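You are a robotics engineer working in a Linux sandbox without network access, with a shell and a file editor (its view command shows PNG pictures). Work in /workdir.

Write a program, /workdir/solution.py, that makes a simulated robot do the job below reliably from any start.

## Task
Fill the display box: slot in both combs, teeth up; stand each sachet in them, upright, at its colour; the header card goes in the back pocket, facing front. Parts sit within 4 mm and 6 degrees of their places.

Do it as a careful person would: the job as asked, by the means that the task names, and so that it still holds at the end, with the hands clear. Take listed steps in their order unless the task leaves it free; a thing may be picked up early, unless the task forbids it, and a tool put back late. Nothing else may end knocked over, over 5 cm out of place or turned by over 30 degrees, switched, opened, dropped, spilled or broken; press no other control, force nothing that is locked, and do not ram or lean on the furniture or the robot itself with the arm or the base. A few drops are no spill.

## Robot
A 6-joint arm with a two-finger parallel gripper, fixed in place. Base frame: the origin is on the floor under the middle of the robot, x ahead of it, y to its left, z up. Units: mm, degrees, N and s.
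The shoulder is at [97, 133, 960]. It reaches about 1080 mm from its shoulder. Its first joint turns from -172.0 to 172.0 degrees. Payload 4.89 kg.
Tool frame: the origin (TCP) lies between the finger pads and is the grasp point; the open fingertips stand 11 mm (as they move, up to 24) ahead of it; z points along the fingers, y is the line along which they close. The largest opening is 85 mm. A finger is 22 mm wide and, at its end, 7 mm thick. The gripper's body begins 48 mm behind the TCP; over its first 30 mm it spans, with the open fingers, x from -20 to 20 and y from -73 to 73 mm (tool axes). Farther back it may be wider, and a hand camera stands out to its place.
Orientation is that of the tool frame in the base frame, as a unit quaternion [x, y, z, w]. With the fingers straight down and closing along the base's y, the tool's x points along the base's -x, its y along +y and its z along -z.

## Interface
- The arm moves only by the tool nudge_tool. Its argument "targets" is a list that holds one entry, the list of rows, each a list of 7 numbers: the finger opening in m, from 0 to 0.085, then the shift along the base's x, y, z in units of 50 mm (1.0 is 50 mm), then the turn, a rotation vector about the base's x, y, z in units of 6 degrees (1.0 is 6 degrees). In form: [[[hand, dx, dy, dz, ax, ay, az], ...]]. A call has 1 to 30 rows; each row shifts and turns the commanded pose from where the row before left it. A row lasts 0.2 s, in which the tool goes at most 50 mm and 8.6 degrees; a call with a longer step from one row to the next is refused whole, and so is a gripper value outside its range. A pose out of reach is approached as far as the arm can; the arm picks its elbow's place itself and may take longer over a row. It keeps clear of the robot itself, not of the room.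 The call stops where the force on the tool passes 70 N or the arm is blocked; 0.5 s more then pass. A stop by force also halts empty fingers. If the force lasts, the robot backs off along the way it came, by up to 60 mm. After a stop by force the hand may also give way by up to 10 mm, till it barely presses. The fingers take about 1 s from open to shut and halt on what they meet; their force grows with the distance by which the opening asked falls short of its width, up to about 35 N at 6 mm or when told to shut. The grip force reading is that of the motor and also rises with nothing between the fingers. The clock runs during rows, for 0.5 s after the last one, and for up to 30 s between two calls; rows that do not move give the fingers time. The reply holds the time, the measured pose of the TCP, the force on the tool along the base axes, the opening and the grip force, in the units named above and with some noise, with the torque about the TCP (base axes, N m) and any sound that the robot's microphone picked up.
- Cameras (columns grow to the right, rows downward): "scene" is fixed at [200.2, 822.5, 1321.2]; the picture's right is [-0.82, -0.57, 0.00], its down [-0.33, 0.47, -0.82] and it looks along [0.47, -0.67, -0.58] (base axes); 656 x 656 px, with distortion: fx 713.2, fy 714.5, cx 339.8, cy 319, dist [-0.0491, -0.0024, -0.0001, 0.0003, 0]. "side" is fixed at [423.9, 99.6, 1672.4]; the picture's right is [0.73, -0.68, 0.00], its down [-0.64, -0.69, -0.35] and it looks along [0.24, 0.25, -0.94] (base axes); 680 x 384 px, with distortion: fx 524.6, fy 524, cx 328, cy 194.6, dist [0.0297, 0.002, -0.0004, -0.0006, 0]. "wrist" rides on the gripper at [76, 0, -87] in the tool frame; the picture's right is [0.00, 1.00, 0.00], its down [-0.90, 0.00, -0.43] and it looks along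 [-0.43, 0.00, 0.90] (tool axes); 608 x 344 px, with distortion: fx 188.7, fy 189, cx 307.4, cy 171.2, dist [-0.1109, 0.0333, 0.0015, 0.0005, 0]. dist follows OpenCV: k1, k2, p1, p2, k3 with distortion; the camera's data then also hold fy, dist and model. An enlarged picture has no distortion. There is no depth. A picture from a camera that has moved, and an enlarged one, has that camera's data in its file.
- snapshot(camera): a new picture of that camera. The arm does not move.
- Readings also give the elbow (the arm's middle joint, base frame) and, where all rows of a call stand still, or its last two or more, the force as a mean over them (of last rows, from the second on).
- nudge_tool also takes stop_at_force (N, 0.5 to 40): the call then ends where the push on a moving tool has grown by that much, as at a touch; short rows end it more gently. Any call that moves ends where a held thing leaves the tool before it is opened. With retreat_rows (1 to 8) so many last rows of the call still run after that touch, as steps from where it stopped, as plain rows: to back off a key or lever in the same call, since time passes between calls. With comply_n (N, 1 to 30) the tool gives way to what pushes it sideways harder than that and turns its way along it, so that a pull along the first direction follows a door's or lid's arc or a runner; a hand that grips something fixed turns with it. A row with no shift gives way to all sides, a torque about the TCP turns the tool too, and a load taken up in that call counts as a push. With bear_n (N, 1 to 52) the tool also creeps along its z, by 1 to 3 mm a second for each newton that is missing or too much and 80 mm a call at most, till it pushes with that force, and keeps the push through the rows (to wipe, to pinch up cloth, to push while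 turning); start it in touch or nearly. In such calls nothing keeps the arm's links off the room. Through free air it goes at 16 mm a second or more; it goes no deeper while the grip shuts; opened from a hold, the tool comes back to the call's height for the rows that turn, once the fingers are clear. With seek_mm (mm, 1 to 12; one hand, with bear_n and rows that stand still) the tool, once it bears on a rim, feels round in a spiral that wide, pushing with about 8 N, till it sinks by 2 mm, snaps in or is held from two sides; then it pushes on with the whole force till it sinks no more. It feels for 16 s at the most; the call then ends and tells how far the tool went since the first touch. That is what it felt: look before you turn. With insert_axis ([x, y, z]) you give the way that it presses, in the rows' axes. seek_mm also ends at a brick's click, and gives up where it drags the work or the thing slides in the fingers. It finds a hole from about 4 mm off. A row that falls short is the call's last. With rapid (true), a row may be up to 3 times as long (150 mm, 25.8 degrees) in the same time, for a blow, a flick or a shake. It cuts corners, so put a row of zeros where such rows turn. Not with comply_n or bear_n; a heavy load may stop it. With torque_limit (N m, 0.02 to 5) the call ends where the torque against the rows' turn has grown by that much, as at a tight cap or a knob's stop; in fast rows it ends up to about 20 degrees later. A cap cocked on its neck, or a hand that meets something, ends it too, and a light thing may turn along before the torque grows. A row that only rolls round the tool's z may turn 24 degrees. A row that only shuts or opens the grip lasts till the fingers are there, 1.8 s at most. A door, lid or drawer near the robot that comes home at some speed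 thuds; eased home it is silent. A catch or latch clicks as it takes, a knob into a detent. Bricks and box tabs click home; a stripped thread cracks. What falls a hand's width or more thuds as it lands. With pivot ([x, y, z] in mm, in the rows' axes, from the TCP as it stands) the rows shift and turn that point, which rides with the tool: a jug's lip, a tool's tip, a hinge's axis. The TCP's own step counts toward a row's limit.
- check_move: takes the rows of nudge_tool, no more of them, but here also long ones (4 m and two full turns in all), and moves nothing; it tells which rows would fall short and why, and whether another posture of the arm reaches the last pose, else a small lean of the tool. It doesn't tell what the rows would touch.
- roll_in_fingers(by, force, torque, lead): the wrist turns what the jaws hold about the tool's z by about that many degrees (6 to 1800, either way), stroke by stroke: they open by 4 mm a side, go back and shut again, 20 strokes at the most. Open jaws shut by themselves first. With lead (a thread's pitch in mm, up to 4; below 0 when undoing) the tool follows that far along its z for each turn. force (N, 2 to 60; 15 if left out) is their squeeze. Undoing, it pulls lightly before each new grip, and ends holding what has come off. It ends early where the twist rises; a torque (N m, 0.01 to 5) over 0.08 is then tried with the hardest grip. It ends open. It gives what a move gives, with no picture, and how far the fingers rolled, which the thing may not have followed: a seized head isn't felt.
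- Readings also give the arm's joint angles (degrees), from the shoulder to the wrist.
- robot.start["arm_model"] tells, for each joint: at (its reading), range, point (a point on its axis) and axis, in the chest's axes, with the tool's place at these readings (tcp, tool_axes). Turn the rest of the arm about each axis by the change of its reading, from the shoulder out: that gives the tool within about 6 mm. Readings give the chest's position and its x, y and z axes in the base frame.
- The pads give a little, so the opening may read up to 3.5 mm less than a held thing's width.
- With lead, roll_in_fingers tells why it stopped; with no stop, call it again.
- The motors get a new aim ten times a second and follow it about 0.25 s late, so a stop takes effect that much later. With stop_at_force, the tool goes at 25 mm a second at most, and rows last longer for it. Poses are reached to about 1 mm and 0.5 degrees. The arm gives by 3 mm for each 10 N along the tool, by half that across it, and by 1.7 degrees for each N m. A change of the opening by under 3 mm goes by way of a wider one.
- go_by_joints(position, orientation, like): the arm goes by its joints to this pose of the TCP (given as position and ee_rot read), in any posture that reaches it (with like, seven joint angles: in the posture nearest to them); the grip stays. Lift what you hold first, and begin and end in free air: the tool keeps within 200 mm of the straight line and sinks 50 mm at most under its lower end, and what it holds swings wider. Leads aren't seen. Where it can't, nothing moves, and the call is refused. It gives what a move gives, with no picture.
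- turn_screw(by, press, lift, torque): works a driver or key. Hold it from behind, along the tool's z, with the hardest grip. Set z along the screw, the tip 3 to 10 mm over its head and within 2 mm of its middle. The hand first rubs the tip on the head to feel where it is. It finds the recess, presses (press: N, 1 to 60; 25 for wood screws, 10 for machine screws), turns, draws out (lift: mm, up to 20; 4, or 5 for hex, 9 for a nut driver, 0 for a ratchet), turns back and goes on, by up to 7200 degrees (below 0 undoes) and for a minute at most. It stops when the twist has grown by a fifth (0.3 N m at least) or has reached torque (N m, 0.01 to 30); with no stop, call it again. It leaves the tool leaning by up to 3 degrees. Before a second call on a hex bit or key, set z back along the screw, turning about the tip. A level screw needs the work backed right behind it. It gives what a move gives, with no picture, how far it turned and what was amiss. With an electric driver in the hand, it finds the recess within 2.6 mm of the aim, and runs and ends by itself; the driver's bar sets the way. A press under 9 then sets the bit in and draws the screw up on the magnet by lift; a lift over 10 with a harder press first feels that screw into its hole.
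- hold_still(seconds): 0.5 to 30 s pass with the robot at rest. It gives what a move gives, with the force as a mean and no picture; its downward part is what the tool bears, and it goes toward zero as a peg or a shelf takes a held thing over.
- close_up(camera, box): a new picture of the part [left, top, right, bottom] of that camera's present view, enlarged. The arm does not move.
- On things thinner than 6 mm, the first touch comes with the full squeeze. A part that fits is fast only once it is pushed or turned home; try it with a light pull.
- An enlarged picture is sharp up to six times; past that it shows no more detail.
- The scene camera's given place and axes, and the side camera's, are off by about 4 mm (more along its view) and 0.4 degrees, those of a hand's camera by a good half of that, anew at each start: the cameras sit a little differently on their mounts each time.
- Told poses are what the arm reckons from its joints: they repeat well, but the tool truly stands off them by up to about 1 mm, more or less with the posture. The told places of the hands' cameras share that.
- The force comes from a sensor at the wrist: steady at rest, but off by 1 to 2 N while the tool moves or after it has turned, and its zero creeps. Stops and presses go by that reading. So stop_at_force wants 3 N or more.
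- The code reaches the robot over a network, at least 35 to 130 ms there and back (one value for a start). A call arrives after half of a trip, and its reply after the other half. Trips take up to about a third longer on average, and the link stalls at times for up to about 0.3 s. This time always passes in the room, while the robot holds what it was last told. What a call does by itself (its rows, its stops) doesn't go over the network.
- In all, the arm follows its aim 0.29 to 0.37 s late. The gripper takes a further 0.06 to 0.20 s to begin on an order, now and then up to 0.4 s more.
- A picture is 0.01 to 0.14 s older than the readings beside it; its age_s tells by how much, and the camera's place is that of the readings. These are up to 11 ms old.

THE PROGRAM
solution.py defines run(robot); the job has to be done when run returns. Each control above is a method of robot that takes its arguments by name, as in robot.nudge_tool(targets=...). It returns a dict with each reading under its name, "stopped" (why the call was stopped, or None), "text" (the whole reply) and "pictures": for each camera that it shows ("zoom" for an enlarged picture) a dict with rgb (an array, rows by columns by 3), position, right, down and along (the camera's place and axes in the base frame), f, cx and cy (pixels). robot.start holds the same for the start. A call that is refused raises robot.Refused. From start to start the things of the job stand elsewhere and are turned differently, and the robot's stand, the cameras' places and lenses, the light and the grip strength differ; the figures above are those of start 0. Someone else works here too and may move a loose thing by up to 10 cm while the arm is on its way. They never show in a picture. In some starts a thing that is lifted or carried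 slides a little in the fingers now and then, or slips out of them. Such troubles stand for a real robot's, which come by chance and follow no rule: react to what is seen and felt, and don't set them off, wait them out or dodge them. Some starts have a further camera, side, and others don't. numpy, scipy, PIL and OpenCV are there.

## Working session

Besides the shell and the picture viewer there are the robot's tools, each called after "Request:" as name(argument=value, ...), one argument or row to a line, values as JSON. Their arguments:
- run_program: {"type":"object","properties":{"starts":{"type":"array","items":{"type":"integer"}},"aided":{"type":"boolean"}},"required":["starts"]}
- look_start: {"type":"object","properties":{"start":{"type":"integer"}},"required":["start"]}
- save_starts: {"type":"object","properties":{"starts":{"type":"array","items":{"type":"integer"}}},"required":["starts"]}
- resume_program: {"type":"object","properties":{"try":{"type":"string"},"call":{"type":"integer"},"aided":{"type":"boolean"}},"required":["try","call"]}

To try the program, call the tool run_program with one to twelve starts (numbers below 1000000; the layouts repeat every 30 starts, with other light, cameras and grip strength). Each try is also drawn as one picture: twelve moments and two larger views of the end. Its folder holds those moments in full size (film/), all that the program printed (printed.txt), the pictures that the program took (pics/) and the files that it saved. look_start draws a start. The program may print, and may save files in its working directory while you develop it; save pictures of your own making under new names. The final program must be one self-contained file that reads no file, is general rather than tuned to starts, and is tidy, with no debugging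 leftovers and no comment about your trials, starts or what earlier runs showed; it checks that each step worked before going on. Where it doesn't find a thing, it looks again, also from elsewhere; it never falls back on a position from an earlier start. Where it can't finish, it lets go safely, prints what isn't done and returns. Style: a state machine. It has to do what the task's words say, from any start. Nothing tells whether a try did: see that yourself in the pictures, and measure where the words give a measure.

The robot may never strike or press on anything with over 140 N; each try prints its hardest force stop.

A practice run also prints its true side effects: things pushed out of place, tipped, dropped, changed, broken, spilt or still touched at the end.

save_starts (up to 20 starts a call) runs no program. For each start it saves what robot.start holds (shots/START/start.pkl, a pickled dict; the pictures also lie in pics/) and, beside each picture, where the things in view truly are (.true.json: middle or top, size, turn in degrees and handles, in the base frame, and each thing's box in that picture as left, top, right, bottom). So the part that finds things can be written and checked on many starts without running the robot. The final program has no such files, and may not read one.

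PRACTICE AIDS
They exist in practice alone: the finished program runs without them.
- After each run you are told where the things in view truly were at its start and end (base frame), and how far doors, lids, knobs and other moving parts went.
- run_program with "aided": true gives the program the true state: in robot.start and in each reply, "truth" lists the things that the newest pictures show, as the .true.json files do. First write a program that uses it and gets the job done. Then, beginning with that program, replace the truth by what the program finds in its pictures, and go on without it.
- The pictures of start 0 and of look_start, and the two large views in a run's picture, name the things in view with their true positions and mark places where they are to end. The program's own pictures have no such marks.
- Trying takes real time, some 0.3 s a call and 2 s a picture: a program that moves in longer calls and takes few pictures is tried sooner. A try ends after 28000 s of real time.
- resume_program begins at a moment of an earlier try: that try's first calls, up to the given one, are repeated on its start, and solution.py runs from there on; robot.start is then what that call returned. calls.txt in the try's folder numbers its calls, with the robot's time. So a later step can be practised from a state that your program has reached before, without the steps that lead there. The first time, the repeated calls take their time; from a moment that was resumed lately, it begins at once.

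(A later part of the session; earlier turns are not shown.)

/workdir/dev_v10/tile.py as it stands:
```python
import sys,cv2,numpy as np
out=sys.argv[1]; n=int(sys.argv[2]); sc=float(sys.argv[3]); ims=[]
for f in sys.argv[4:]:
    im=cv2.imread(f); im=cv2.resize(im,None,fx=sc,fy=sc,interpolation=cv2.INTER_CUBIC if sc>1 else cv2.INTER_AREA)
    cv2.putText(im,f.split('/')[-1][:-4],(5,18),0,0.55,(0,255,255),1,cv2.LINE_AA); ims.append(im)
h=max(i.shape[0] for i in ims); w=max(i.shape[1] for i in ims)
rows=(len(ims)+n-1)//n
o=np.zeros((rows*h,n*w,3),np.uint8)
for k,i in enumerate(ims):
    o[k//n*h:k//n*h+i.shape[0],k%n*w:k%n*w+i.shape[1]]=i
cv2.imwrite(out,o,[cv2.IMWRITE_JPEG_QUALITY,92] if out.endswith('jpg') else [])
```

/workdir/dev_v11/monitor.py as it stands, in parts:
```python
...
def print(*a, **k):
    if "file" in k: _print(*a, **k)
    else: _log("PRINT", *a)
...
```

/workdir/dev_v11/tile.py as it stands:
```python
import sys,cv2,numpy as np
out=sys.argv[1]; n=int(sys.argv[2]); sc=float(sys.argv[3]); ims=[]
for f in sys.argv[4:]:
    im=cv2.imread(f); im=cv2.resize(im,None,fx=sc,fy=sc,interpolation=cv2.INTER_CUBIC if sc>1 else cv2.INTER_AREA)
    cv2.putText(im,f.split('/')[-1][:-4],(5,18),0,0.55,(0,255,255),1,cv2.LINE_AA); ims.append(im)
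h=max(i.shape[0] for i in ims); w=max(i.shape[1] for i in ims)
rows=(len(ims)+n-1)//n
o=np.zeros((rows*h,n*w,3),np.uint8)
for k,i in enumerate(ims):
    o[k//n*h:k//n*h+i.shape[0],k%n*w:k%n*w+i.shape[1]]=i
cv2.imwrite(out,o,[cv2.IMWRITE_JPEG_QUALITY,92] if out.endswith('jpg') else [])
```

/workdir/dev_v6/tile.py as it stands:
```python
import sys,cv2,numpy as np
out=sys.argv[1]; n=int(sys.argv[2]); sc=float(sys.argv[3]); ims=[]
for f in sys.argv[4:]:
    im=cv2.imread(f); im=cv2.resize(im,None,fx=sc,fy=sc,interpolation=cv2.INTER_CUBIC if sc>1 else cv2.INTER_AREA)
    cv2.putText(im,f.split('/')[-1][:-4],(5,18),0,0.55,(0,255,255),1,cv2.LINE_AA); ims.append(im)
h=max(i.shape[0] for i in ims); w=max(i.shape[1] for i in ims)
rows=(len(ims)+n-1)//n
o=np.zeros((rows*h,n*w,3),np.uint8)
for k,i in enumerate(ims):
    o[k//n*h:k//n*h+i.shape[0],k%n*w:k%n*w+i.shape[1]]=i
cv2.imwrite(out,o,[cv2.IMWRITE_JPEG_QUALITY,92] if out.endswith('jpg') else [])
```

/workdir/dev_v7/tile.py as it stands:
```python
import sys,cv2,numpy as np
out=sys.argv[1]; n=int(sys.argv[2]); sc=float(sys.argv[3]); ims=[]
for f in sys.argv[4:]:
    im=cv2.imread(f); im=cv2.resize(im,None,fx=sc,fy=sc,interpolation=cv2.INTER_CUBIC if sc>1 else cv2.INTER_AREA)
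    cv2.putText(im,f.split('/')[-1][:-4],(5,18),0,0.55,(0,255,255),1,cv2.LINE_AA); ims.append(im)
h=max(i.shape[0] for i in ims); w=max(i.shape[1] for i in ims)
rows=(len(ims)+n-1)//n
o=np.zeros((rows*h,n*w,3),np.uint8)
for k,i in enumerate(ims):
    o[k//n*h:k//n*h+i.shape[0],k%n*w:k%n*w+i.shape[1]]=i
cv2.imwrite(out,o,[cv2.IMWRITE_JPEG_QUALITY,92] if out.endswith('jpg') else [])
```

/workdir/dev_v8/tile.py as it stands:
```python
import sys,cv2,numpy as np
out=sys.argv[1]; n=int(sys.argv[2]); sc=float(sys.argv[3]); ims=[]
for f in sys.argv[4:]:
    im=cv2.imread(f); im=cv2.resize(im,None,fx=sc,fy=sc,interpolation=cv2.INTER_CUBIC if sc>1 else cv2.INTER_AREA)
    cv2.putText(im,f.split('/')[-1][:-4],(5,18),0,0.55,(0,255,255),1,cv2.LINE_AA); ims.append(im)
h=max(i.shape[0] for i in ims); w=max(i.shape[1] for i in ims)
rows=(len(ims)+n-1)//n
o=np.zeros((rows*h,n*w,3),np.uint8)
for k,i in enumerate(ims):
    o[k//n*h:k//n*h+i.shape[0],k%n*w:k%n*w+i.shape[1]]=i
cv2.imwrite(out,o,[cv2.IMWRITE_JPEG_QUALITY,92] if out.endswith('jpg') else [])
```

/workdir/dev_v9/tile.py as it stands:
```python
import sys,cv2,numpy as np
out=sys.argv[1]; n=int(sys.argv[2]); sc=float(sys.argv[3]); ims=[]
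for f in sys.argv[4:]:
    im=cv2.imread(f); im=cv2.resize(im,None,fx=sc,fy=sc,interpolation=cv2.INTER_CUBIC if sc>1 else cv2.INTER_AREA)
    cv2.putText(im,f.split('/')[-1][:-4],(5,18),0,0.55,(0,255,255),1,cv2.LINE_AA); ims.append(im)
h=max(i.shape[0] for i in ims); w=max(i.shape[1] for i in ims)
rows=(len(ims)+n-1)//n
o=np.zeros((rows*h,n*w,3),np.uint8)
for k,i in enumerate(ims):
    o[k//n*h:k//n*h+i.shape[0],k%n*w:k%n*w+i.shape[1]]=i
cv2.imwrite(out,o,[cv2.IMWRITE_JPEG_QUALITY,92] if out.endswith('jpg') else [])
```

View /workdir/pics/m243.png

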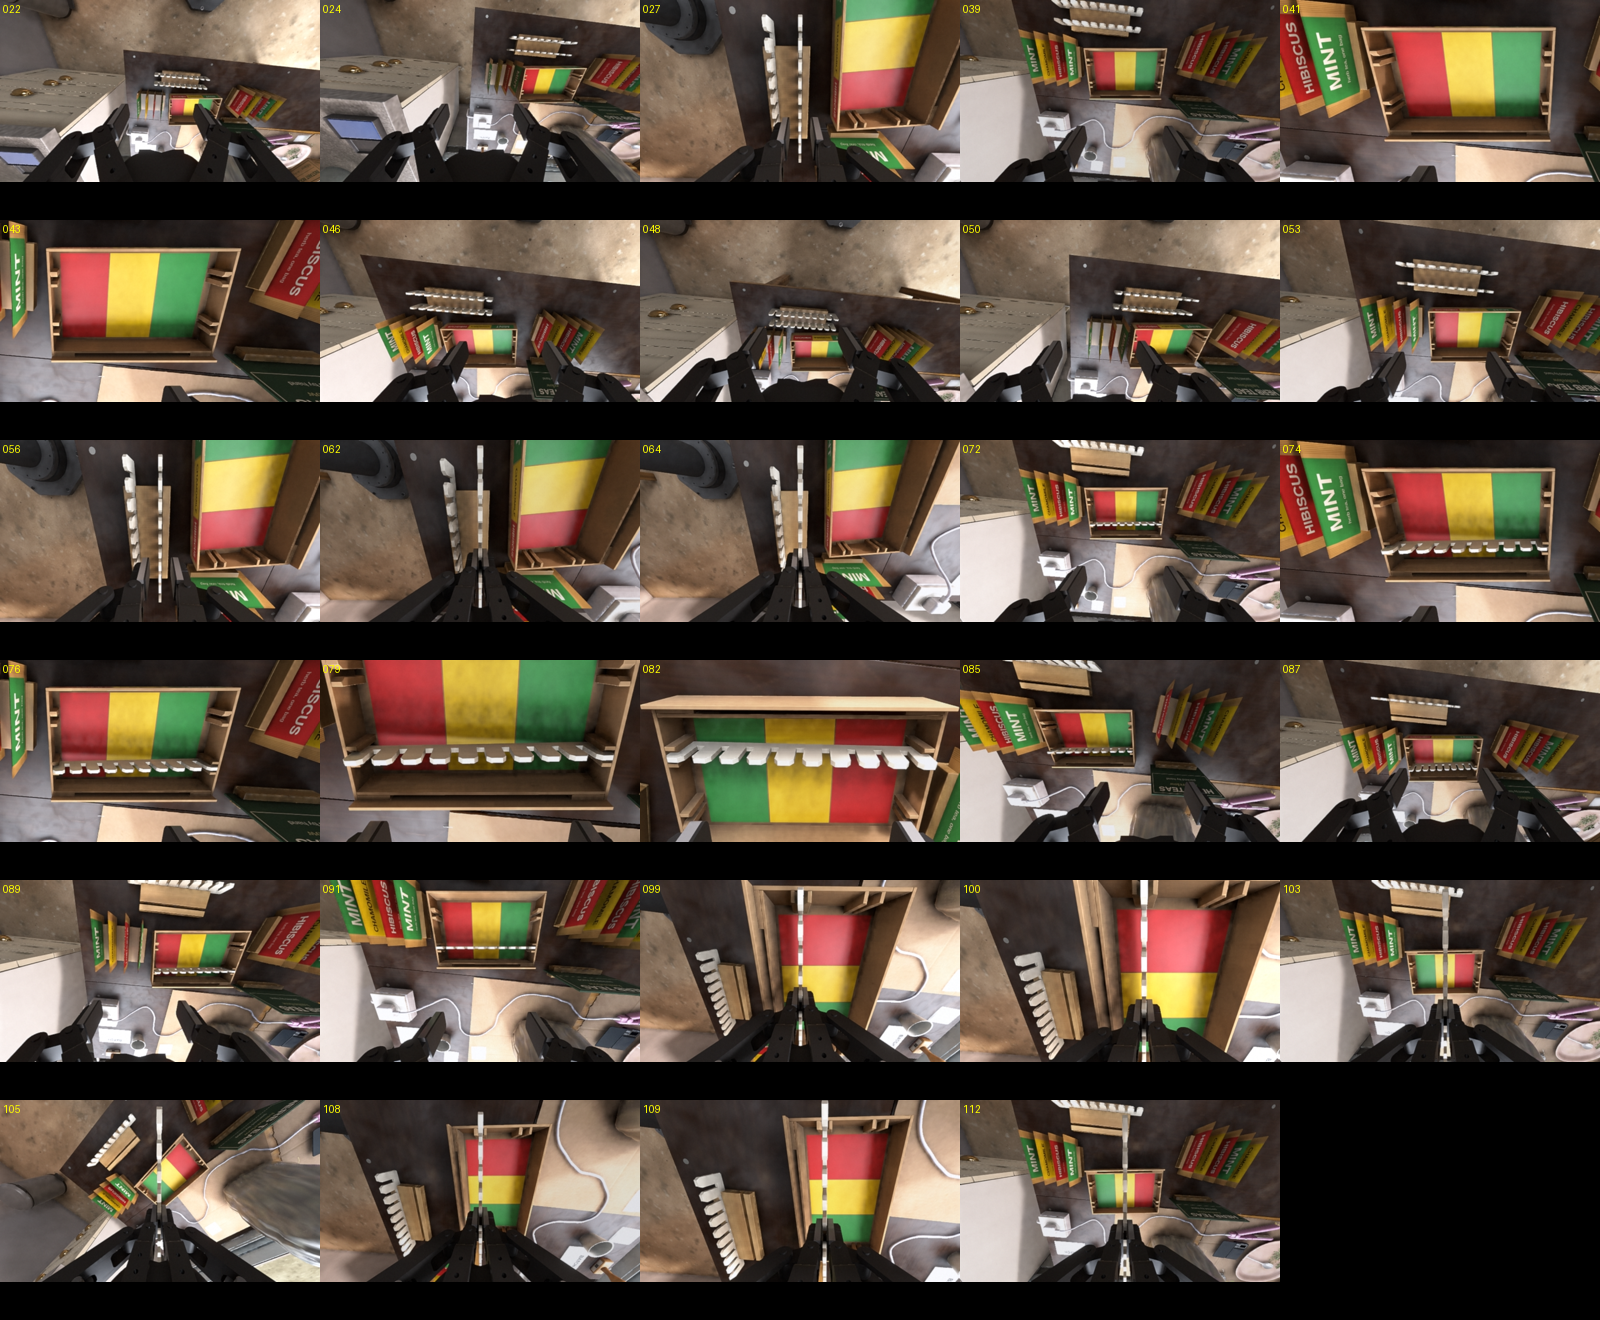

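```bash
cd /workdir/dev; cat x_lift.py x_lift2.py; cat monitor.py; sed -n 1,60p p2_shapes.py; cat devlib.py
```

```text
# ---- experiment: let sachets fall over their racks
DROP_AT = (0, 2, 4, 6)
_dropped, _carries = set(), [0]
_carry0 = Job.carry
def _carry(self):
    if self.part.shape is SACHET and self.place not in _dropped:
        _dropped.add(self.place); _carries[0] += 1
        r = np.random.default_rng(int(abs(self.box.pose[0, 3]) * 1000) + _carries[0])
        if (_carries[0] - 1 + int(self.box.pose[1, 3])) % 2 == 0:
            foot = self.handling.origin @ pose(0, r.choice([-1, 1]) * r.uniform(2, 5), r.uniform(35, 80), r.uniform(-2, 2), r.uniform(-4, 4), r.uniform(-2, 2))
            self.arm.move(foot @ inverse(self.part.local), step=15)
            self.arm.set_fingers(12.0); self.arm.move(shifted(self.arm.aim, 30 * Z)); self.arm.set_fingers(0.0)
            seen = {}
            for cam in ("scene", "wrist"):
                for t in self.robot.r.snapshot(camera=cam)["truth"]:
                    if t["name"].endswith(" sachet") and (t.get("tilt", 9) > 6 or min(abs(t["centre"][2] - 764), abs(t["centre"][2] - 776)) > 1): seen[tuple(t["centre"])] = t
            for t in seen.values(): _log("FALLEN", {k: v for k, v in t.items() if k != "box"})
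            raise Mishap("dropped")
    return _carry0(self)
_carry.__name__ = "carry"; Job.carry = _carry

# ---- experiment: let sachets fall over their racks
DROP_AT = (0, 2, 4, 6)
_dropped, _carries = set(), [0]
_carry0 = Job.carry
def _carry(self):
    if self.part.shape is SACHET and self.place not in _dropped:
        _dropped.add(self.place); _carries[0] += 1
        r = np.random.default_rng(int(abs(self.box.pose[0, 3]) * 1000) + _carries[0])
        if not _far(self.box) and _carries[0] in (4 + int(self.box.pose[1, 3] / 7) % 2, 7 + int(self.box.pose[0, 3] / 7) % 2):
            foot = self.handling.origin @ pose(0, r.choice([-1, 1]) * r.uniform(2, 5), r.uniform(35, 80), r.uniform(-2, 2), r.uniform(-4, 4), r.uniform(-2, 2))
            self.arm.move(foot @ inverse(self.part.local), step=15)
            self.arm.set_fingers(12.0); self.arm.move(shifted(self.arm.aim, 30 * Z)); self.arm.set_fingers(0.0)
            seen = {}
            for cam in ("scene", "wrist"):
                for t in self.robot.r.snapshot(camera=cam)["truth"]:
                    if t["name"].endswith(" sachet") and (t.get("tilt", 9) > 6 or min(abs(t["centre"][2] - 764), abs(t["centre"][2] - 776)) > 1): seen[tuple(t["centre"])] = t
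            for t in seen.values(): _log("FALLEN", {k: v for k, v in t.items() if k != "box"})
            raise Mishap("dropped")
    return _carry0(self)
_carry.__name__ = "carry"; Job.carry = _carry

def _far(box): return (box.pose[0, 3] - 60 + box.pose[1, 3]) * 0.7071 > 860
_places_in = places_in
def places_in(box):
    P = _places_in(box)
    return P[:2] + P[2:11:2] + P[3:11:2] + P[11:] if _far(box) else P


# ================================================================ development monitor
import pickle as _pk, time as _time, traceback as _tb
_LOG = open("log.txt", "w"); _SHOTS = []; _TRUTH = [None]; _STATE = ["start"]
np.set_printoptions(precision=1, suppress=True, linewidth=200)
def _log(*a): print(*a, file=_LOG, flush=True)
_print = print
def print(*a, **k):
    if "file" in k: _print(*a, **k)
    else: _log("PRINT", *a)
_NAMES = {"comb": "card comb", "green sachet": "mint sachet", "yellow sachet": "chamomile sachet", "red sachet": "hibiscus sachet"}
def _true(body):
    c = transform(body.pose, body.shape.size * (0, 0, .5))
    T = [t for t in (_TRUTH[0] or []) if t["name"] == _NAMES.get(body.name.split(" in ")[0].replace("back ", "").replace("front ", ""), body.name) and "yaw" in t]
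    if not T: return ""
    t = min(T, key=lambda t: norm(t["centre"] - c))
    return "err %s yaw %.1f tilt %s/%.1f" % ((c - t["centre"]) @ pose(rz=heading(body.pose))[:3, :3], wrapped(heading(body.pose) - t["yaw"], 180 if body.shape in (COMB, SACHET) else 360), t["tilt"], lean_of(body.pose))
class _Robot:
    def __init__(s, r): s.r = r; s.start = r.start; s.Refused = r.Refused; s.n = 0; s.last = r.start; _TRUTH[0] = r.start.get("truth"); s.seen = {}
    def __getattr__(s, name):
        def call(**k):
            out = getattr(s.r, name)(**k); s.n += 1
            if out.get("truth"): _TRUTH[0] = out["truth"]
            if name == "nudge_tool":
                s.last = out; rows = np.array(k["targets"][0])
                extra = [l for l in out["text"].split("\n") if l.split(":")[0] not in ("time_s", "position", "ee_rot", "contact_force", "torque", "gripper_width", "finger_force", "joint angles", "elbow", "chest position", "chest axes", "joints allow a turn about the tool's z of", "mean force")]
                _log("    #%d t%.0f n%d d%s -> %s F%s T%s w%.1f q7 %.0f %s" % (s.n, out["time_s"], len(rows), rows[:, 1:4].sum(0) * 50, out["position"], out["contact_force"], out["torque"], out["gripper_width"], out["joint angles"][-1], " | ".join(e[:110] for e in extra)))
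            if out.get("pictures"):
                for cam, pic in out["pictures"].items():
                    pic = dict(pic); pic["jpg"] = cv2.imencode(".jpg", pic.pop("rgb"), [cv2.IMWRITE_JPEG_QUALITY, 96, cv2.IMWRITE_JPEG_SAMPLING_FACTOR, cv2.IMWRITE_JPEG_SAMPLING_FACTOR_444])[1]
                    _SHOTS.append(dict(tag=_STATE[0], cam=k.get("camera"), pic=pic, p=s.last["position"], q=s.last["ee_rot"], w=s.last["gripper_width"], t=s.last["time_s"], truth=out.get("truth"), call=s.n, mount=_JOB[0].arm.mount.copy(),
                                       bodies=[(b.name.split(" in ")[0].replace("back ", "").replace("front ", ""), b.colour, b.pose.copy(), "arm" if b.holder is _JOB[0].arm else "box" if b.holder else None) for b in _JOB[0].bodies]))
                    _log("    #%d shot %d f %.0f" % (s.n, len(_SHOTS) - 1, pic["f"]))
            return out
        return call
_JOB = [None]
_fit = fit_edges
def fit_edges(body, views, others, searches, spread):
    p0 = body.pose.copy(); a = _fit(body, views, others, searches, spread)
    _log("  fit %s v%d agree %.2f colour %.2f moved %s %s" % (body.name.split(" in ")[0].replace("back ", "").replace("front ", ""), len(views), a, colour_match(body, views, others) if body.shape is not LOOSE[COMB] else 0, twist(inverse(p0) @ body.pose), _true(body)))
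    return a
_choose = choose_grip
def choose_grip(*a):
    r = _choose(*a); _log("  grip", r and (r[0][:3, 3], Rotation.from_matrix((r[0] @ DOWN)[:3, :3]).as_euler("ZYX", degrees=True), r[1])); return r
_ff = find_fallen
def find_fallen(part, views, centre, radius, bodies):
    t = _time.process_time(); r = _ff(part, views, centre, radius, bodies); b = Body(part.name, part.shape, r[0], part.colour)
    _log("PRINT found %.2f" % r[1], transform(inverse(_JOB[0].box.pose) @ b.pose @ b.shape.middle, (0, 0, 0)), "yaw %.0f tilt %.0f lean %.0f z %s" % (heading(b.pose) % 180, np.degrees(np.arccos(b.pose[2, 2])), lean_of(b.pose), np.round([b.corners()[:, 2].min(), b.corners()[:, 2].max()])), _true(b), "cpu %.0f" % (_time.process_time() - t))
    _SHOTS[-1]["seek"] = (part.colour, centre, b.pose)
    return r
_cp = choose_rescue
def choose_rescue(*a):
    t = _time.process_time(); r = _cp(*a); _log("PRINT rescue", r and "open %.0f at %s tilt %.0f %s" % (r[0].opening, r[1][:3, 3], tilt_of(a[0].pose @ r[1]), "direct" if r[4] is None else "rack tilt %.0f" % tilt_of(r[3] @ r[4] @ r[1])), "cpu %.0f" % (_time.process_time() - t)); return r
def _wrap(name):
    f = getattr(Job, name)
    def g(self):
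        _STATE[0] = name + (" " + self.part.name if self.part else "")
        _log("STATE", _STATE[0], "|", self.place and self.place.name, "cpu %.0f" % _time.process_time())
        r = f(self)
        if name == "calibrate_camera": _log("  mount", np.round(self.arm.mount, 2).tolist())
        return r
    g.__name__ = name; setattr(Job, name, g)
for _n in "STATES".split(): _wrap(_n)
_move = Arm.move
def _mv(self, *targets, **k):
    r = _move(self, *targets, **k)
    if targets and not r: _log("      miss", twist(inverse(targets[-1]) @ self.pose)[:3], np.round(twist(inverse(targets[-1]) @ self.pose)[3:], 2).tolist())
    return r
Arm.move = _mv
def _judge(job):
    if not _TRUTH[0] or not job.box: return
    T = {}
    for cam in ("scene", "wrist"):
        for t in job.robot.snapshot(camera=cam)["truth"]: T[t["name"], tuple(np.round(t["centre"]))] = t
    b = [t for t in T.values() if t["name"] == "display box"][0]
    B = pose(*b["centre"][:2], 720, rz=b["yaw"]); worst = [0, 0]; bad = []
    for p in job.places:
        name = _NAMES.get(p.name.split(" in ")[0].replace("back ", "").replace("front ", ""), p.name)
        c = transform(B @ p.local, p.shape.size * (0, 0, .5)); ts = [t for t in T.values() if t["name"] == name]
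        if not ts: bad.append(p.name + " unseen"); continue
        t = min(ts, key=lambda t: norm(t["centre"] - c)); e = (t["centre"] - c) @ (B @ p.local)[:3, :3]
        yaw = wrapped(t.get("yaw", 0) - heading(B @ p.local), 360 if p.shape is CARD else 180)
        _log("  final", p.name, e, "tilt", t["tilt"], "yaw %.1f" % yaw)
        worst = np.maximum(worst, [norm(e), np.hypot(t["tilt"], yaw)])
        if norm(e) > 4 or np.hypot(t["tilt"], yaw) > 6: bad.append("%s %s %s/%.0f" % (p.name, e, t["tilt"], yaw))
    _log("TRUE", "BAD" if bad else "ok", worst, bad)
def run(robot):
    _JOB[0] = Job(_Robot(robot))
    try: _JOB[0].run(); _judge(_JOB[0])
    except Exception: _log(_tb.format_exc()); _print(_tb.format_exc()[-600:])
    finally: _pk.dump(dict(shots=_SHOTS), open("shots.pkl", "wb"))
# ---------------------------------------------------------------- shapes of the things
# Each shape has its origin in the middle of its foot, x along its long side and z up.
# The box's y points to its back; the card's print faces -y.

BOX_HALF_X, BOX_HALF_Y, WALL, RIM, BACK_RIM, FLOOR = 107.0, 67.0, 3.0, 45.0, 57.0, 4.0
INNER_Y = (-64.0, 56.0)
MIDDLE_Y = sum(INNER_Y) / 2
GUIDES_Y = (MIDDLE_Y + 30.0, MIDDLE_Y - 30.0)
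POCKET_Y = 61.5
STRIPE, STRIPE_HALF_Y = 63.5, 56.8
PITCH, SLOT, SPINE, SLOTS = 21.4, 6.4, 12.0, 9
COMB_SIZE = (207.0, 4.0, 42.0)
SACHET_SIZE = (115.0, 5.0, 80.0)
CARD_SIZE = (150.0, 3.0, 135.0)
LABEL_HALF, LABEL_FOOT = 43.0, 24.0
RACK_FLOOR, RACK_TOP = 4.0, 28.0
FINGERTIP = 24.0
COLOURS = ("green", "yellow", "red")


class Shape:
    """A hull to keep clear of, blocks that hide, and points on the edges that show in a picture."""

    def __init__(self, size, play=0.0):
        self.size = np.array(size, float)
        self.middle = pose(z=self.size[2] / 2)
        self.play = play            # how far it may lean out of its believed place
        self.hull = np.array([[self.size * (-0.5, -0.5, 0), self.size * (0.5, 0.5, 1)]])
        self.blocks = np.zeros((0, 2, 3))
        self.points, self.tangents, self.lighter = (np.zeros((0, 3)) for _ in range(3))

    def add_block(self, xs, ys, zs):
        block = np.sort(np.array([xs, ys, zs], float), axis=1).T
        self.blocks = np.concatenate([self.blocks, block[None]])

    def add_edge(self, start, end, lighter=(0, 0, 0), spacing=5.0):
        """lighter points along the face on the edge's lighter side, where that is known."""
        start, end = np.array(start, float), np.array(end, float)
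        count = max(1, round(norm(end - start) / spacing))
        steps = (np.arange(count)[:, None] + 0.5) / count
        self.points = np.r_[self.points, start + steps * (end - start)]
        self.tangents = np.r_[self.tangents, np.tile((end - start) / norm(end - start), (count, 1))]
        self.lighter = np.r_[self.lighter, np.tile(lighter, (count, 1))]

    def add_top(self, xs, ys, z, spacing=5.0):
        """The outline of a light face that looks up."""
        (x0, x1), (y0, y1) = sorted(xs), sorted(ys)
        self.add_edge((x0, y0, z), (x1, y0, z), Y, spacing)
        self.add_edge((x0, y1, z), (x1, y1, z), -Y, spacing)
        self.add_edge((x0, y0, z), (x0, y1, z), X, spacing)
        self.add_edge((x1, y0, z), (x1, y1, z), -X, spacing)

    def skin(self, spacing=10.0):
        """Points on the faces of the blocks."""
        clouds = []
        for low, high in self.blocks:
            points = grid(*(np.linspace(a, b, int((b - a) / spacing) + 2) for a, b in zip(low, high)))
            clouds.append(points[np.any((points == low) | (points == high), axis=1)])
        return np.concatenate(clouds)

import pickle, glob, sys, time, os
D=os.path.dirname(os.path.abspath(__file__))
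for f in sorted(glob.glob(D+'/p[0-9]_*.py')): exec(compile(open(f).read(), f, 'exec'))
np.set_printoptions(precision=2, suppress=True, linewidth=170)
def tile(ims, n):
    h=max(i.shape[0] for i in ims)+4; w=max(i.shape[1] for i in ims)+4
    o=np.zeros(((len(ims)+n-1)//n*h,n*w,3),np.uint8)
    for k,i in enumerate(ims): o[k//n*h:k//n*h+i.shape[0],k%n*w:k%n*w+i.shape[1]]=i
    return o
def save(ims, n, name='a'): cv2.imwrite('/workdir/pics/%s.jpg'%name, tile(ims,n), [cv2.IMWRITE_JPEG_QUALITY,90])
def tool_of(s):
    T=pose(*s['p']); T[:3,:3]=Rotation.from_quat(s['q']).as_matrix(); return T
def view_of(s, mount):
    if s.get('cam','wrist')!='wrist': return View(s['pic'])
    return View(s['pic'], mount, Body('hand', hand_shape(s.get('w',85)), tool_of(s)))
def draw(view, bodies, others=(), sc=1.5, text='', gamma=0.7):
    im=(255*(view.rgb[...,::-1]/255)**gamma).astype(np.uint8); im=cv2.resize(im,None,fx=sc,fy=sc,interpolation=cv2.INTER_CUBIC)
    for t in [t for b in bodies for t in traces_of(b,[view],[*bodies,*others])]:
        o,s=t.nearest_edges(1.5)
        for p,oo,ss in zip(t.pixels,o,s):
            cv2.circle(im,tuple(np.round(((p+0.5)*sc-0.5)*8).astype(int)),8,(255,255,0) if abs(oo)<1 and ss>0.35 else (255,0,255),-1,cv2.LINE_AA,3)
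    cv2.putText(im,text,(5,18),0,0.55,(0,255,255),1,cv2.LINE_AA)
    return im
def bodies_of(truth):
    out=[]
    for t in truth:
        n=t['name']
        if 'yaw' not in t: continue
        sh={'display box':BOX,'card comb':COMB,'header card':CARD}.get(n); yaw=t['yaw']; col=None
        if n.endswith(' sachet'): sh=SACHET; col={'mint':'green','chamomile':'yellow','hibiscus':'red'}[n.split()[0]]
        if sh is None: continue
        z=720 if n.endswith(('rack','box')) else t['centre'][2]-sh.size[2]/2
        out.append(Body(n,sh,pose(*t['centre'][:2],z,0,0,yaw),col))
    return out
def load(run):
    S=pickle.load(open('/workdir/runs/%s/shots.pkl'%run,'rb'))['shots']
    for s in S:
        if 'jpg' in s['pic']: s['pic']['rgb']=cv2.imdecode(s['pic']['jpg'],1)
    return S
def believed(s):
    out=[]
    for n,c,p,h in s['bodies']:
        sh={'display box':BOX,'comb':COMB,'header card':CARD}.get(n,SACHET); b=Body(n,sh,p.copy(),c); b.h=h; out.append(b)
    return out
NAMES={"comb": "card comb", "green sachet": "mint sachet", "yellow sachet": "chamomile sachet", "red sachet": "hibiscus sachet"}
def true_of(b,truth):
    c=transform(b.pose,b.shape.size*(0,0,.5)); T=[t for t in truth if t['name']==NAMES.get(b.name,b.name) and 'yaw' in t]
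    if not T: return np.full(3,np.nan),np.nan,np.nan
    t=min(T,key=lambda t:norm(t['centre']-c))
    return (c-t['centre'])@pose(rz=heading(b.pose))[:3,:3], wrapped(heading(b.pose)-t['yaw'],180), t['tilt']
LAST=[0]; _fe=fit_edges
def fit_edges(*a): LAST[0]=_fe(*a); return LAST[0]
def runs(n): return sorted((r[14:] for r in glob.glob('/workdir/runs/%s_start*'%n)),key=lambda r:int(r.split('start')[1]))
```

```bash
cd /workdir; python3 dev/tile.py pics/m243b.png 2 1.0 runs/050_start243/pics/079_zoom.png runs/050_start243/pics/082_zoom.png runs/050_start243/pics/074_zoom.png runs/050_start243/pics/091_zoom.png; python3 -c "
from PIL import Image; print(Image.open('pics/m243b.png').size)"
```

```text
(1216, 692)
```

View /workdir/pics/m243b.png

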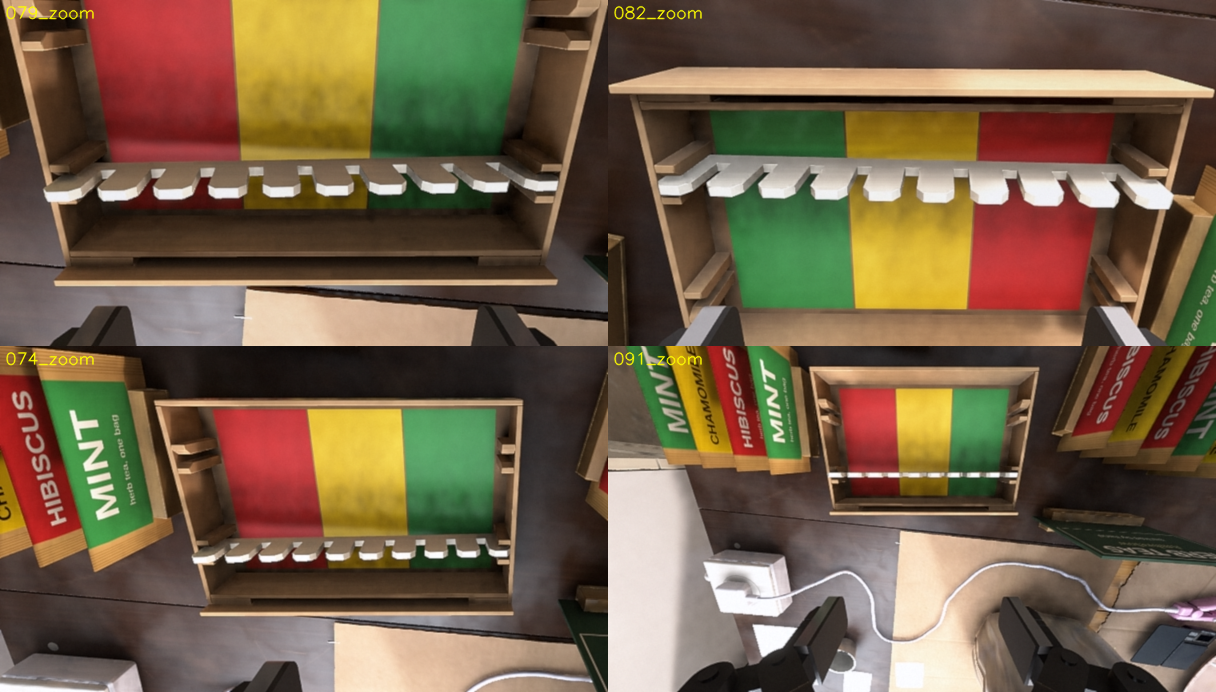

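```bash
cd /workdir/dev; sed -n 60,135p p2_shapes.py; cat p5_fallen.py; ls -t | head -12; cat x_comb.py
```

```text
def box_shape(hollow):
    """Its hull takes in the space between its walls; if it is hollow, just a little of it."""
    shape = Shape((2 * BOX_HALF_X, 2 * BOX_HALF_Y, BACK_RIM))
    outer, inner, back = BOX_HALF_X, BOX_HALF_X - WALL, BOX_HALF_Y - WALL
    shape.add_block((-outer, outer), (-BOX_HALF_Y, INNER_Y[0]), (0, RIM))
    shape.add_block((-outer, outer), (INNER_Y[1], INNER_Y[1] + WALL), (0, RIM))
    shape.add_block((-outer, outer), (back, BOX_HALF_Y), (0, BACK_RIM))
    shape.hull = np.array([[(-outer, -BOX_HALF_Y, 0), (outer, back, RIM)], shape.blocks[-1]])
    shape.add_top((-outer, outer), (back, BOX_HALF_Y), BACK_RIM)
    shape.add_edge((-outer, -BOX_HALF_Y, RIM), (outer, -BOX_HALF_Y, RIM), Y)
    for side in (-1, 1):
        shape.add_block((side * inner, side * outer), (-BOX_HALF_Y, back), (0, RIM))
        shape.add_edge((side * outer, -BOX_HALF_Y, RIM), (side * outer, back, RIM), -side * X, 2.5)
        gaps = [INNER_Y[0], GUIDES_Y[1] - 9, GUIDES_Y[1] + 9, GUIDES_Y[0] - 9, GUIDES_Y[0] + 9, INNER_Y[1]]
        for y0, y1 in zip(gaps[::2], gaps[1::2]):
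            shape.add_edge((side * inner, y0, RIM), (side * inner, y1, RIM), side * X, 2.5)
        for guide, way in itertools.product(GUIDES_Y, (-1, 1)):
            rib_x, rib_y = (side * (inner - 8), side * inner), guide + way * 8.5
            shape.add_block(rib_x, (guide + way * 4.0, rib_y), (0, RIM))
            shape.add_edge((rib_x[0], rib_y, RIM), (rib_x[1], rib_y, RIM), -way * Y, 2.5)
        for x in (side * 0.5 * STRIPE, side * 1.5 * STRIPE):
            shape.add_edge((x, MIDDLE_Y - STRIPE_HALF_Y, FLOOR), (x, MIDDLE_Y + STRIPE_HALF_Y, FLOOR))
        y = MIDDLE_Y + side * STRIPE_HALF_Y
        shape.add_edge((-1.5 * STRIPE, y, FLOOR), (1.5 * STRIPE, y, FLOOR))
    if hollow:
        shape.hull = np.r_[shape.blocks + [-X - Y, X + Y], [[(-outer, -BOX_HALF_Y, 0), (outer, back, FLOOR)]]]
    return shape


def comb_shape(loose):
    """A loose comb also shows its foot, and may show a face."""
    shape = Shape(COMB_SIZE)
    half_x, half_y, top = shape.size / (2, 2, 1)
    bevel_x, shoulder = 3.0, top - 5.0
    shape.add_block((-half_x, half_x), (-half_y, half_y), (0, SPINE))
    for middle in (np.arange(SLOTS + 1) - SLOTS / 2) * PITCH:
        x0, x1 = np.clip(middle + np.array([-1, 1]) * (PITCH - SLOT) / 2, -half_x, half_x)
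        shape.add_block((x0, x1), (-half_y, half_y), (0, shoulder))
        shape.add_block((x0 + bevel_x, x1 - bevel_x), (-half_y, half_y), (0, top))
        shape.add_top((x0 + bevel_x, x1 - bevel_x), (-half_y, half_y), top, 2.5)
        for x, way in ((x0, 1), (x1, -1)):
            shape.add_edge((x, -half_y, shoulder), (x, half_y, shoulder), (way * bevel_x, 0, 5.0), 2.0)
            for y in (-half_y, half_y):
                shape.add_edge((x, y, SPINE), (x, y, shoulder), spacing=6.0 if loose else 12.0)
    for middle in (np.arange(SLOTS) - (SLOTS - 1) / 2) * PITCH:
        shape.add_top((middle - SLOT / 2, middle + SLOT / 2), (-half_y, half_y), SPINE, 4.0)
    for y in (-half_y, half_y) * loose:
        shape.add_edge((-half_x, y, 0), (half_x, y, 0), Z)
    return shape


def sachet_shape(hidden):
    """hidden is how much of it a rack covers."""
    shape = Shape(SACHET_SIZE, play=2.5)
    half_x, _, top = shape.size / (2, 2, 1)
    shape.add_block((1 - half_x, half_x - 1), (-0.2, 0.2), (1, top - 1))
    shape.add_block((-38, 38), (-2, 2), (10, top - 10))
    for half, z in ((half_x, 0.0), (LABEL_HALF, LABEL_FOOT), (half_x, top)):
        if z >= hidden:
            shape.add_edge((-half, 0, z), (half, 0, z), spacing=4.0)
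    for side in (-1, 1):
        shape.add_edge((side * half_x, 0, hidden), (side * half_x, 0, top), spacing=4.0)
        for y in (-1.0, 1.0):
            shape.add_edge((side * LABEL_HALF, y, max(hidden, LABEL_FOOT)), (side * LABEL_HALF, y, top), spacing=4.0)
    return shape


def card_shape():
    shape = Shape(CARD_SIZE)
    half_x, half_y, top = shape.size / (2, 2, 1)
    shape.add_block((-half_x, half_x), (-half_y, half_y), (0, top))
    for y in (-half_y, half_y):
        shape.add_edge((-half_x, y, top), (half_x, y, top), spacing=4.0)
        for x in (-half_x, half_x):
# ---------------------------------------------------------------- finding a part that has fallen
# For a sachet, the views vote, cell by cell of the space, for colour that no known thing explains, and a plate
# of the label's size is fitted to the votes. A comb shows as a row of teeth. Either is then fitted to its edges.

CELL, FALL_HEIGHT, GUESSES, SLOT_LEAN = 5.0, 160.0, 6, 5.0
CLEAR_EDGES = 0.85          # the share of a comb's fine edges that a picture can show
AS_BELIEVED = {SACHET: 0.1, COMB: 0.25}     # the credit for being where it was left
FALL_SEARCHES = {SACHET: [(6, 5, 6, 0, 5, 0), (0, 6, 3, 8, 0, 5), (3, 2, 3, 3, 3, 2)],
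                 COMB: [(11, 4, 22, 0, 0, 1), (0, 8, 4, 16, 0, 0), (2, 2, 2, 4, 2, 1)]}
TO_LABEL = pose(z=(SACHET_SIZE[2] + LABEL_FOOT) / 2)
ON_LABEL = grid(np.linspace(-37, 37, 6), 0, np.linspace(-22, 22, 4))
OFF_LABEL = np.r_[grid((-50, 50), 0, np.linspace(-22, 22, 4)), grid(np.linspace(-37, 37, 5), 0, (-35, 35))]


def explained(view, colour, bodies):
    """One where the view shows that colour on a known thing."""
    mask = np.zeros(view.rgb.shape[:2], np.float32)
    for body in bodies:
        if body.shape is BOX:
            xs = (body.colour.index(colour) - 1) * STRIPE + np.arange(-34, 35, 2)
            points = np.r_[grid(xs, np.arange(*INNER_Y, 2), FLOOR), grid(xs, -BOX_HALF_Y, np.arange(0, RIM, 2))]
        elif colour == ("green" if body.shape is CARD else body.colour):
            points = body.shape.skin(3.0)
        else:
            continue
        points = transform(body.pose, points)
        columns, rows = view.project(points[view.shows(points, bodies, body)]).astype(int).T
        mask[rows, columns] = 1.0
    return cv2.dilate(mask, np.ones((7, 7)))


def votes_for(colour, points, views, bodies):
    """From 1 where all views show unexplained colour to -1 where none shows the colour; hidden points count as 0."""
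    votes = np.zeros(len(points))
    for view in views:
        shade = cv2.morphologyEx(view.colours[colour], cv2.MORPH_CLOSE, np.ones((11, 11)))
        evidence = shade * (2 - 0.85 * explained(view, colour, bodies)) - 1
        seen = view.shows(points, bodies)
        columns, rows = np.round(view.project(points[seen])).astype(int).T
        votes[seen] += evidence[rows, columns] / len(views)
    return votes


def label_poses(votes, cells, count):
    """Poses of the label that the votes favour: unlike ones among random samples, each bettered by samples round it."""
    def ranked(middles, turns):
        on, off = (map_coordinates(votes, np.moveaxis(middles[:, None] + offsets - cells[0], -1, 0) / CELL, order=1, cval=-1.0)
                   for offsets in (np.einsum("nij,pj->npi", turns.as_matrix(), points) for points in (ON_LABEL, OFF_LABEL)))
        ranks = np.argsort(0.6 * off.mean(axis=1) - on.mean(axis=1))
        return middles[ranks], turns[ranks]

    random = np.random.default_rng(0)
    likely = np.maximum(gaussian_filter(np.maximum(votes, 0) ** 2, 1.5), 1e-6).ravel() ** 2
    middles, turns = ranked(cells[random.choice(len(cells), 60000, p=likely / likely.sum())],
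                            Rotation.from_quat(random.normal(size=(60000, 4))))
    for _ in range(count):
        tried = middles[:1], turns[:1]
        for spread in (7.0, 5.0, 4.0, 3.0, 2.0, 1.0):
            parents = np.arange(1500) % min(len(tried[0]), 15)
            scatter = random.normal(0, spread, (2, len(parents), 3))
            tried = ranked(tried[0][parents] + scatter[0] / 2, Rotation.from_rotvec(scatter[1], degrees=True) * tried[1][parents])
        yield pose(*tried[0][0], *tried[1][0].as_rotvec(degrees=True))
        unlike = (np.linalg.norm(middles - middles[0], axis=1) > 25) | (np.abs(turns.apply(Y) @ turns[0].apply(Y)) < 0.9)
        middles, turns = middles[unlike], turns[unlike]


def sachet_guesses(sachet, views, centre, radius, bodies):
    """Poses for each label that the votes favour, either way up."""
    steps, heights = np.arange(-radius, radius, CELL), np.arange(0, FALL_HEIGHT, CELL)
    cells = grid(steps, steps, heights) + centre
    votes = votes_for(sachet.colour, cells, views, bodies).reshape(len(steps), len(steps), len(heights))
    for label in label_poses(votes, cells, GUESSES):
        yield [label @ pose(ry=turn) @ inverse(TO_LABEL) for turn in (0, 180)]


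def comb_guesses(comb, views, centre, radius, bodies):
    """Poses for each row of teeth that is not the other comb's, rolled about the row from one face to the other."""
    rows = [row for height in np.arange(-40, 50, 4) for row in
            candidates(comb_pattern(), views, centre + height * Z, radius, np.arange(0, 180, 2.5), count=8)]
    taken = [body.pose for body in bodies if body.shape is COMB]
    for _, matrix in sorted(rows, key=lambda row: -row[0]):
        if all(norm(transform(inverse(other), matrix[:3, 3]) * (0.1, 1, 0.5)) > 6 for other in taken):
            taken.append(matrix)
            yield [matrix @ pose(z=COMB_SIZE[2], rx=roll) @ pose(z=-24) for roll in np.arange(-90, 91, 30)]


def fit_fallen(part, guess, views, bodies):
    """The part fitted from a guess, and how well it fits; zero if it is one that is known."""
    def fit(matrix, searches):
        body = Body(part.name, LOOSE[part.shape], matrix, part.colour)
        return body, fit_edges(body, views, bodies, searches, (8, 8, 8, 8, 8, 8))

    loose, agreement = fit(guess, FALL_SEARCHES[part.shape])
    if part.shape is COMB:
        by_teeth = [fit(loose.pose @ pose(teeth * PITCH), []) for teeth in (-1, 0, 1) if agreement > 0.4]
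        loose, agreement = max(by_teeth, key=lambda option: option[1], default=(loose, agreement))
        agreement /= CLEAR_EDGES
    else:
        agreement *= ramp(colour_match(loose, views, bodies), 0.0, 0.7) * min(1.0, 1.1 + 0.3 * loose.pose[2, 2])
    inner = transform(loose.pose, part.shape.size * grid((-0.3, 0, 0.3), 0, 0.9 if part.shape is COMB else (0.1, 0.9)))
    known = any(np.median(body.distances(inner)) < 5 for body in bodies if body.shape is part.shape)
    return loose, 0.0 if known else agreement + AS_BELIEVED[part.shape] * (max(misplacement(loose, part.pose)) < 12)


def find_fallen(part, views, centre, radius, bodies):
    """The likeliest pose of a part, as believed or within radius of the centre on the table, and how well it fits."""
    guesses = (comb_guesses if part.shape is COMB else sachet_guesses)(part, views, centre, radius, bodies)
    fitted, foot = {part: 0.0}, min(part.corners(), key=lambda corner: corner[2])
    believed = [turned(part.pose, foot, lean * np.cross(part.pose[:3, 1], Z)) for lean in (0, -SLOT_LEAN, SLOT_LEAN)]
    for group in itertools.chain([believed], itertools.islice(guesses, GUESSES)):
        fits = [fit_fallen(part, guess, views, bodies) for guess in group]
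        fitted.update((loose, agreement) for loose, agreement in fits if loose.corners()[:, 2].min() > centre[2] - 8)
        if max(fitted.values()) > SURE_FIT + 0.05:
            break
    best = max(fitted, key=fitted.get)
    return best.pose, fitted[best]
t69.py
x_both.py
x_draw.py
judge045.py
p9_job.py
p5_fallen.py
p2_shapes.py
x_comb.py
e25.py
t68.py
monitor.py
p8_rescue.py

# ---- experiment (inject): let a comb fall on its way, and stop once the combs are dealt with
_carries, _armed, _surveys = [0], [None], [0]
_carry0 = Job.carry
def _carry(self):
    rng = np.random.default_rng(int(abs(self.robot.start["pictures"]["scene"]["position"][0]) * 100) + SALT)
    which, at = rng.integers(2), rng.uniform(0.0, 0.9)
    if self.part.shape is COMB and _carries[0] == which: _armed[0] = at
    _carries[0] += 1
    return _carry0(self)
_carry.__name__ = "carry"; Job.carry = _carry
SALT = 0 
_get0 = _Robot.__getattr__
def _get(s, name):
    call = _get0(s, name)
    def wrapped_call(**k):
        if name == "nudge_tool" and _armed[0] is not None:
            rows = np.array(k["targets"][0]); at = int(_armed[0] * len(rows)); _armed[0] = None
            rows[at:, 0] = 0.008; _log("PRINT dropped at row", at, "of", len(rows))
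            call(targets=[rows[:at + 3].tolist()])
            out = dict(call(targets=[[[0.0] + [0.0] * 6] * 3])); out["stopped"] = "the held thing left the tool"
            _tell(s)
            return out
        return call(**k)
    return wrapped_call
def _tell(s):
    seen, B = {}, _JOB[0].box.pose
    for cam in ("scene", "wrist"):
        for t in s.r.snapshot(camera=cam)["truth"]:
            if t["name"] == "card comb": seen[tuple(t["centre"])] = t
    for t in seen.values(): _log("FALLEN", transform(inverse(B), t["centre"]), "yaw %.0f" % wrapped(t.get("yaw", 0) - heading(B), 180), {k: v for k, v in t.items() if k not in ("box", "name", "centre")})
_Robot.__getattr__ = _get
_choose0, _survey0 = Job.choose, Job.survey
def _choose1(self):
    r = _choose0(self)
    if _carries[0] and (r == self.inspect or self.part.shape is not COMB): _tell(self.robot); _log("PRINT combs", [p.name for p in self.filled]); return None
    return r
def _survey1(self):
    _surveys[0] += _carries[0] > 0
    if _surveys[0] > 3: _tell(self.robot); _log("PRINT gave up", [p.name for p in self.filled]); return None
    return _survey0(self)
_choose1.__name__ = "choose"; _survey1.__name__ = "survey"; Job.choose = _choose1; Job.survey = _survey1
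def _judge(job): pass
```

```bash
cd /workdir/dev; cat e25.py; cat t69.py; echo ------; sed -n 1,40p e24.py | cut -c1-200; ls ../runs | tail -22; cat ../runs/049*/log.txt | cut -c1-200 | head -40
```

```text
from sub import *
sub('p5_fallen.py','(2, 2, 2, 4, 2, 1), (25, 0, 0, 0, 0, 0)]}','(2, 2, 2, 4, 2, 1)]}')
between('p5_fallen.py','def fit_fallen(','    else:\n        agreement *= ramp','''def fit_fallen(part, guess, views, bodies):
    """The part fitted from a guess, and how well it fits; zero if it is one that is known."""
    def fit(matrix, searches):
        body = Body(part.name, LOOSE[part.shape], matrix, part.colour)
        return body, fit_edges(body, views, bodies, searches, (8, 8, 8, 8, 8, 8))

    loose, agreement = fit(guess, FALL_SEARCHES[part.shape])
    if part.shape is COMB:
        by_teeth = [fit(loose.pose @ pose(teeth * PITCH), []) for teeth in (-1, 0, 1) if agreement > 0.4]
        loose, agreement = max(by_teeth, key=lambda option: option[1], default=(loose, agreement))
        agreement /= CLEAR_EDGES
''')
from devlib import *
S=load('047_start20'); m=[s for s in S if 'seek' in s][0]['seek'][2]; print(np.round(m,4).tolist())
------
from sub import *
sub('p5_fallen.py','(25, 0, 0, 0, 0, 0), (2, 2, 2, 4, 2, 1)]}','(2, 2, 2, 4, 2, 1), (25, 0, 0, 0, 0, 0)]}')
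sub('p5_fallen.py','np.median(body.distances(inner)) < 3','np.median(body.distances(inner)) < 5')
# hollow box
sub('p2_shapes.py','def box_shape():\n','def box_shape(hollow):\n    """Unless it is hollow, its hull takes in the space between its walls."""\n')
sub('p2_shapes.py','''        shape.add_edge((-1.5 * STRIPE, y, FLOOR), (1.5 * STRIPE, y, FLOOR))
    return shape''','''        shape.add_edge((-1.5 * STRIPE, y, FLOOR), (1.5 * STRIPE, y, FLOOR))
    if hollow:
        shape.hull = np.r_[shape.blocks, [[(-outer, -BOX_HALF_Y, 0), (outer, back, FLOOR)]]]
    return shape''')
sub('p2_shapes.py','BOX, COMB, SACHET, CARD = box_shape(), comb_shape(False), sachet_shape(RACK_TOP), card_shape()\n','BOX, COMB, SACHET, CARD = box_shape(False), comb_shape(False), sachet_shape(RACK_
sub('p7_plan.py','''    doubt: float = 1.0          # about where its foot is, when it is stood back
''','''    probe: float = 1.0          # the step aside as it feels for the slot of a rack after a fall
''')
sub('p7_plan.py','tilt=4.0, sway=2.0),','tilt=4.0, sway=2.0, probe=0.8),')
sub('p7_plan.py','rack=rack_shape((86, 31, 24)), max_lean=4.0),','rack=rack_shape((86, 31, 24)), max_lean=4.0, probe=3.0),')
f='p9_job.py'
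sub(f,'SEARCH_STEPS = (0, 0, 1, -1, 2, -2)\n','SEARCH_STEPS, PROBE_STEPS = (0, 0, 1, -1, 2, -2), (0, 1, -1, 2, -2, 3, -3, 0.3)\n')
sub(f,'HOOK_GAP, DRAW_LENGTHS = 18.0, range(5, 31, 5)','HOOK_GAP, DRAW_LENGTHS, PUSH_LENGTHS = 18.0, range(5, 31, 5), (15, 25)')
sub(f,'self.box, self.places, self.box_drawn = None, [], False','self.box, self.places, self.box_moved = None, [], False')
sub(f,'# the sachets that lie about, each','# the parts that lie about, each')
between(f,'    def free_slots(self):','    def blocked(','''    def rescue_plan(self, push=0.0):
        """How to take up the fallen part at hand, were the box pushed back by so much; or None."""
        shape, believed = self.part.shape, self.box.pose
        self.box.pose = believed @ pose(y=push)
        others = [body for body in self.bodies[1:] if body is not self.part]
        slots = [rack.pose for rack in self.emptied
                 if rack.shape is KINDS[shape].rack and not overlaps(Body("part", shape, rack.pose), others)]
        others += [Body("box", HOLLOW_BOX if shape is COMB else BOX, self.box.pose), *self.racks()]
        plan = choose_rescue(self.part, self.box.pose @ self.place.local, slots, others, believed[2, 3])
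        self.box.pose = believed
        return plan

''')
sub(f,'Whether a fallen sachet lies over the part','Whether a fallen thing lies over the part')
between(f,'    def sachets_go_first(self):','    def missing(self):','''    def others_go_first(self, fallen):
        """Whether a part of the fallen one's shape is still to be placed, which may give that one room."""
        work = self.next_place()
        return work is not None and work[0].shape is fallen.shape

046_start185
046_start191
046_start25
046_start8
047_start11
047_start20
047_start5
047_start7
048_start20
049_start20
050_start236
050_start237
050_start238
050_start239
050_start240
050_start241
050_start242
050_start243
050_start244
050_start245
050_start246
050_start247cat: '../runs/049*/log.txt': No such file or directory
```

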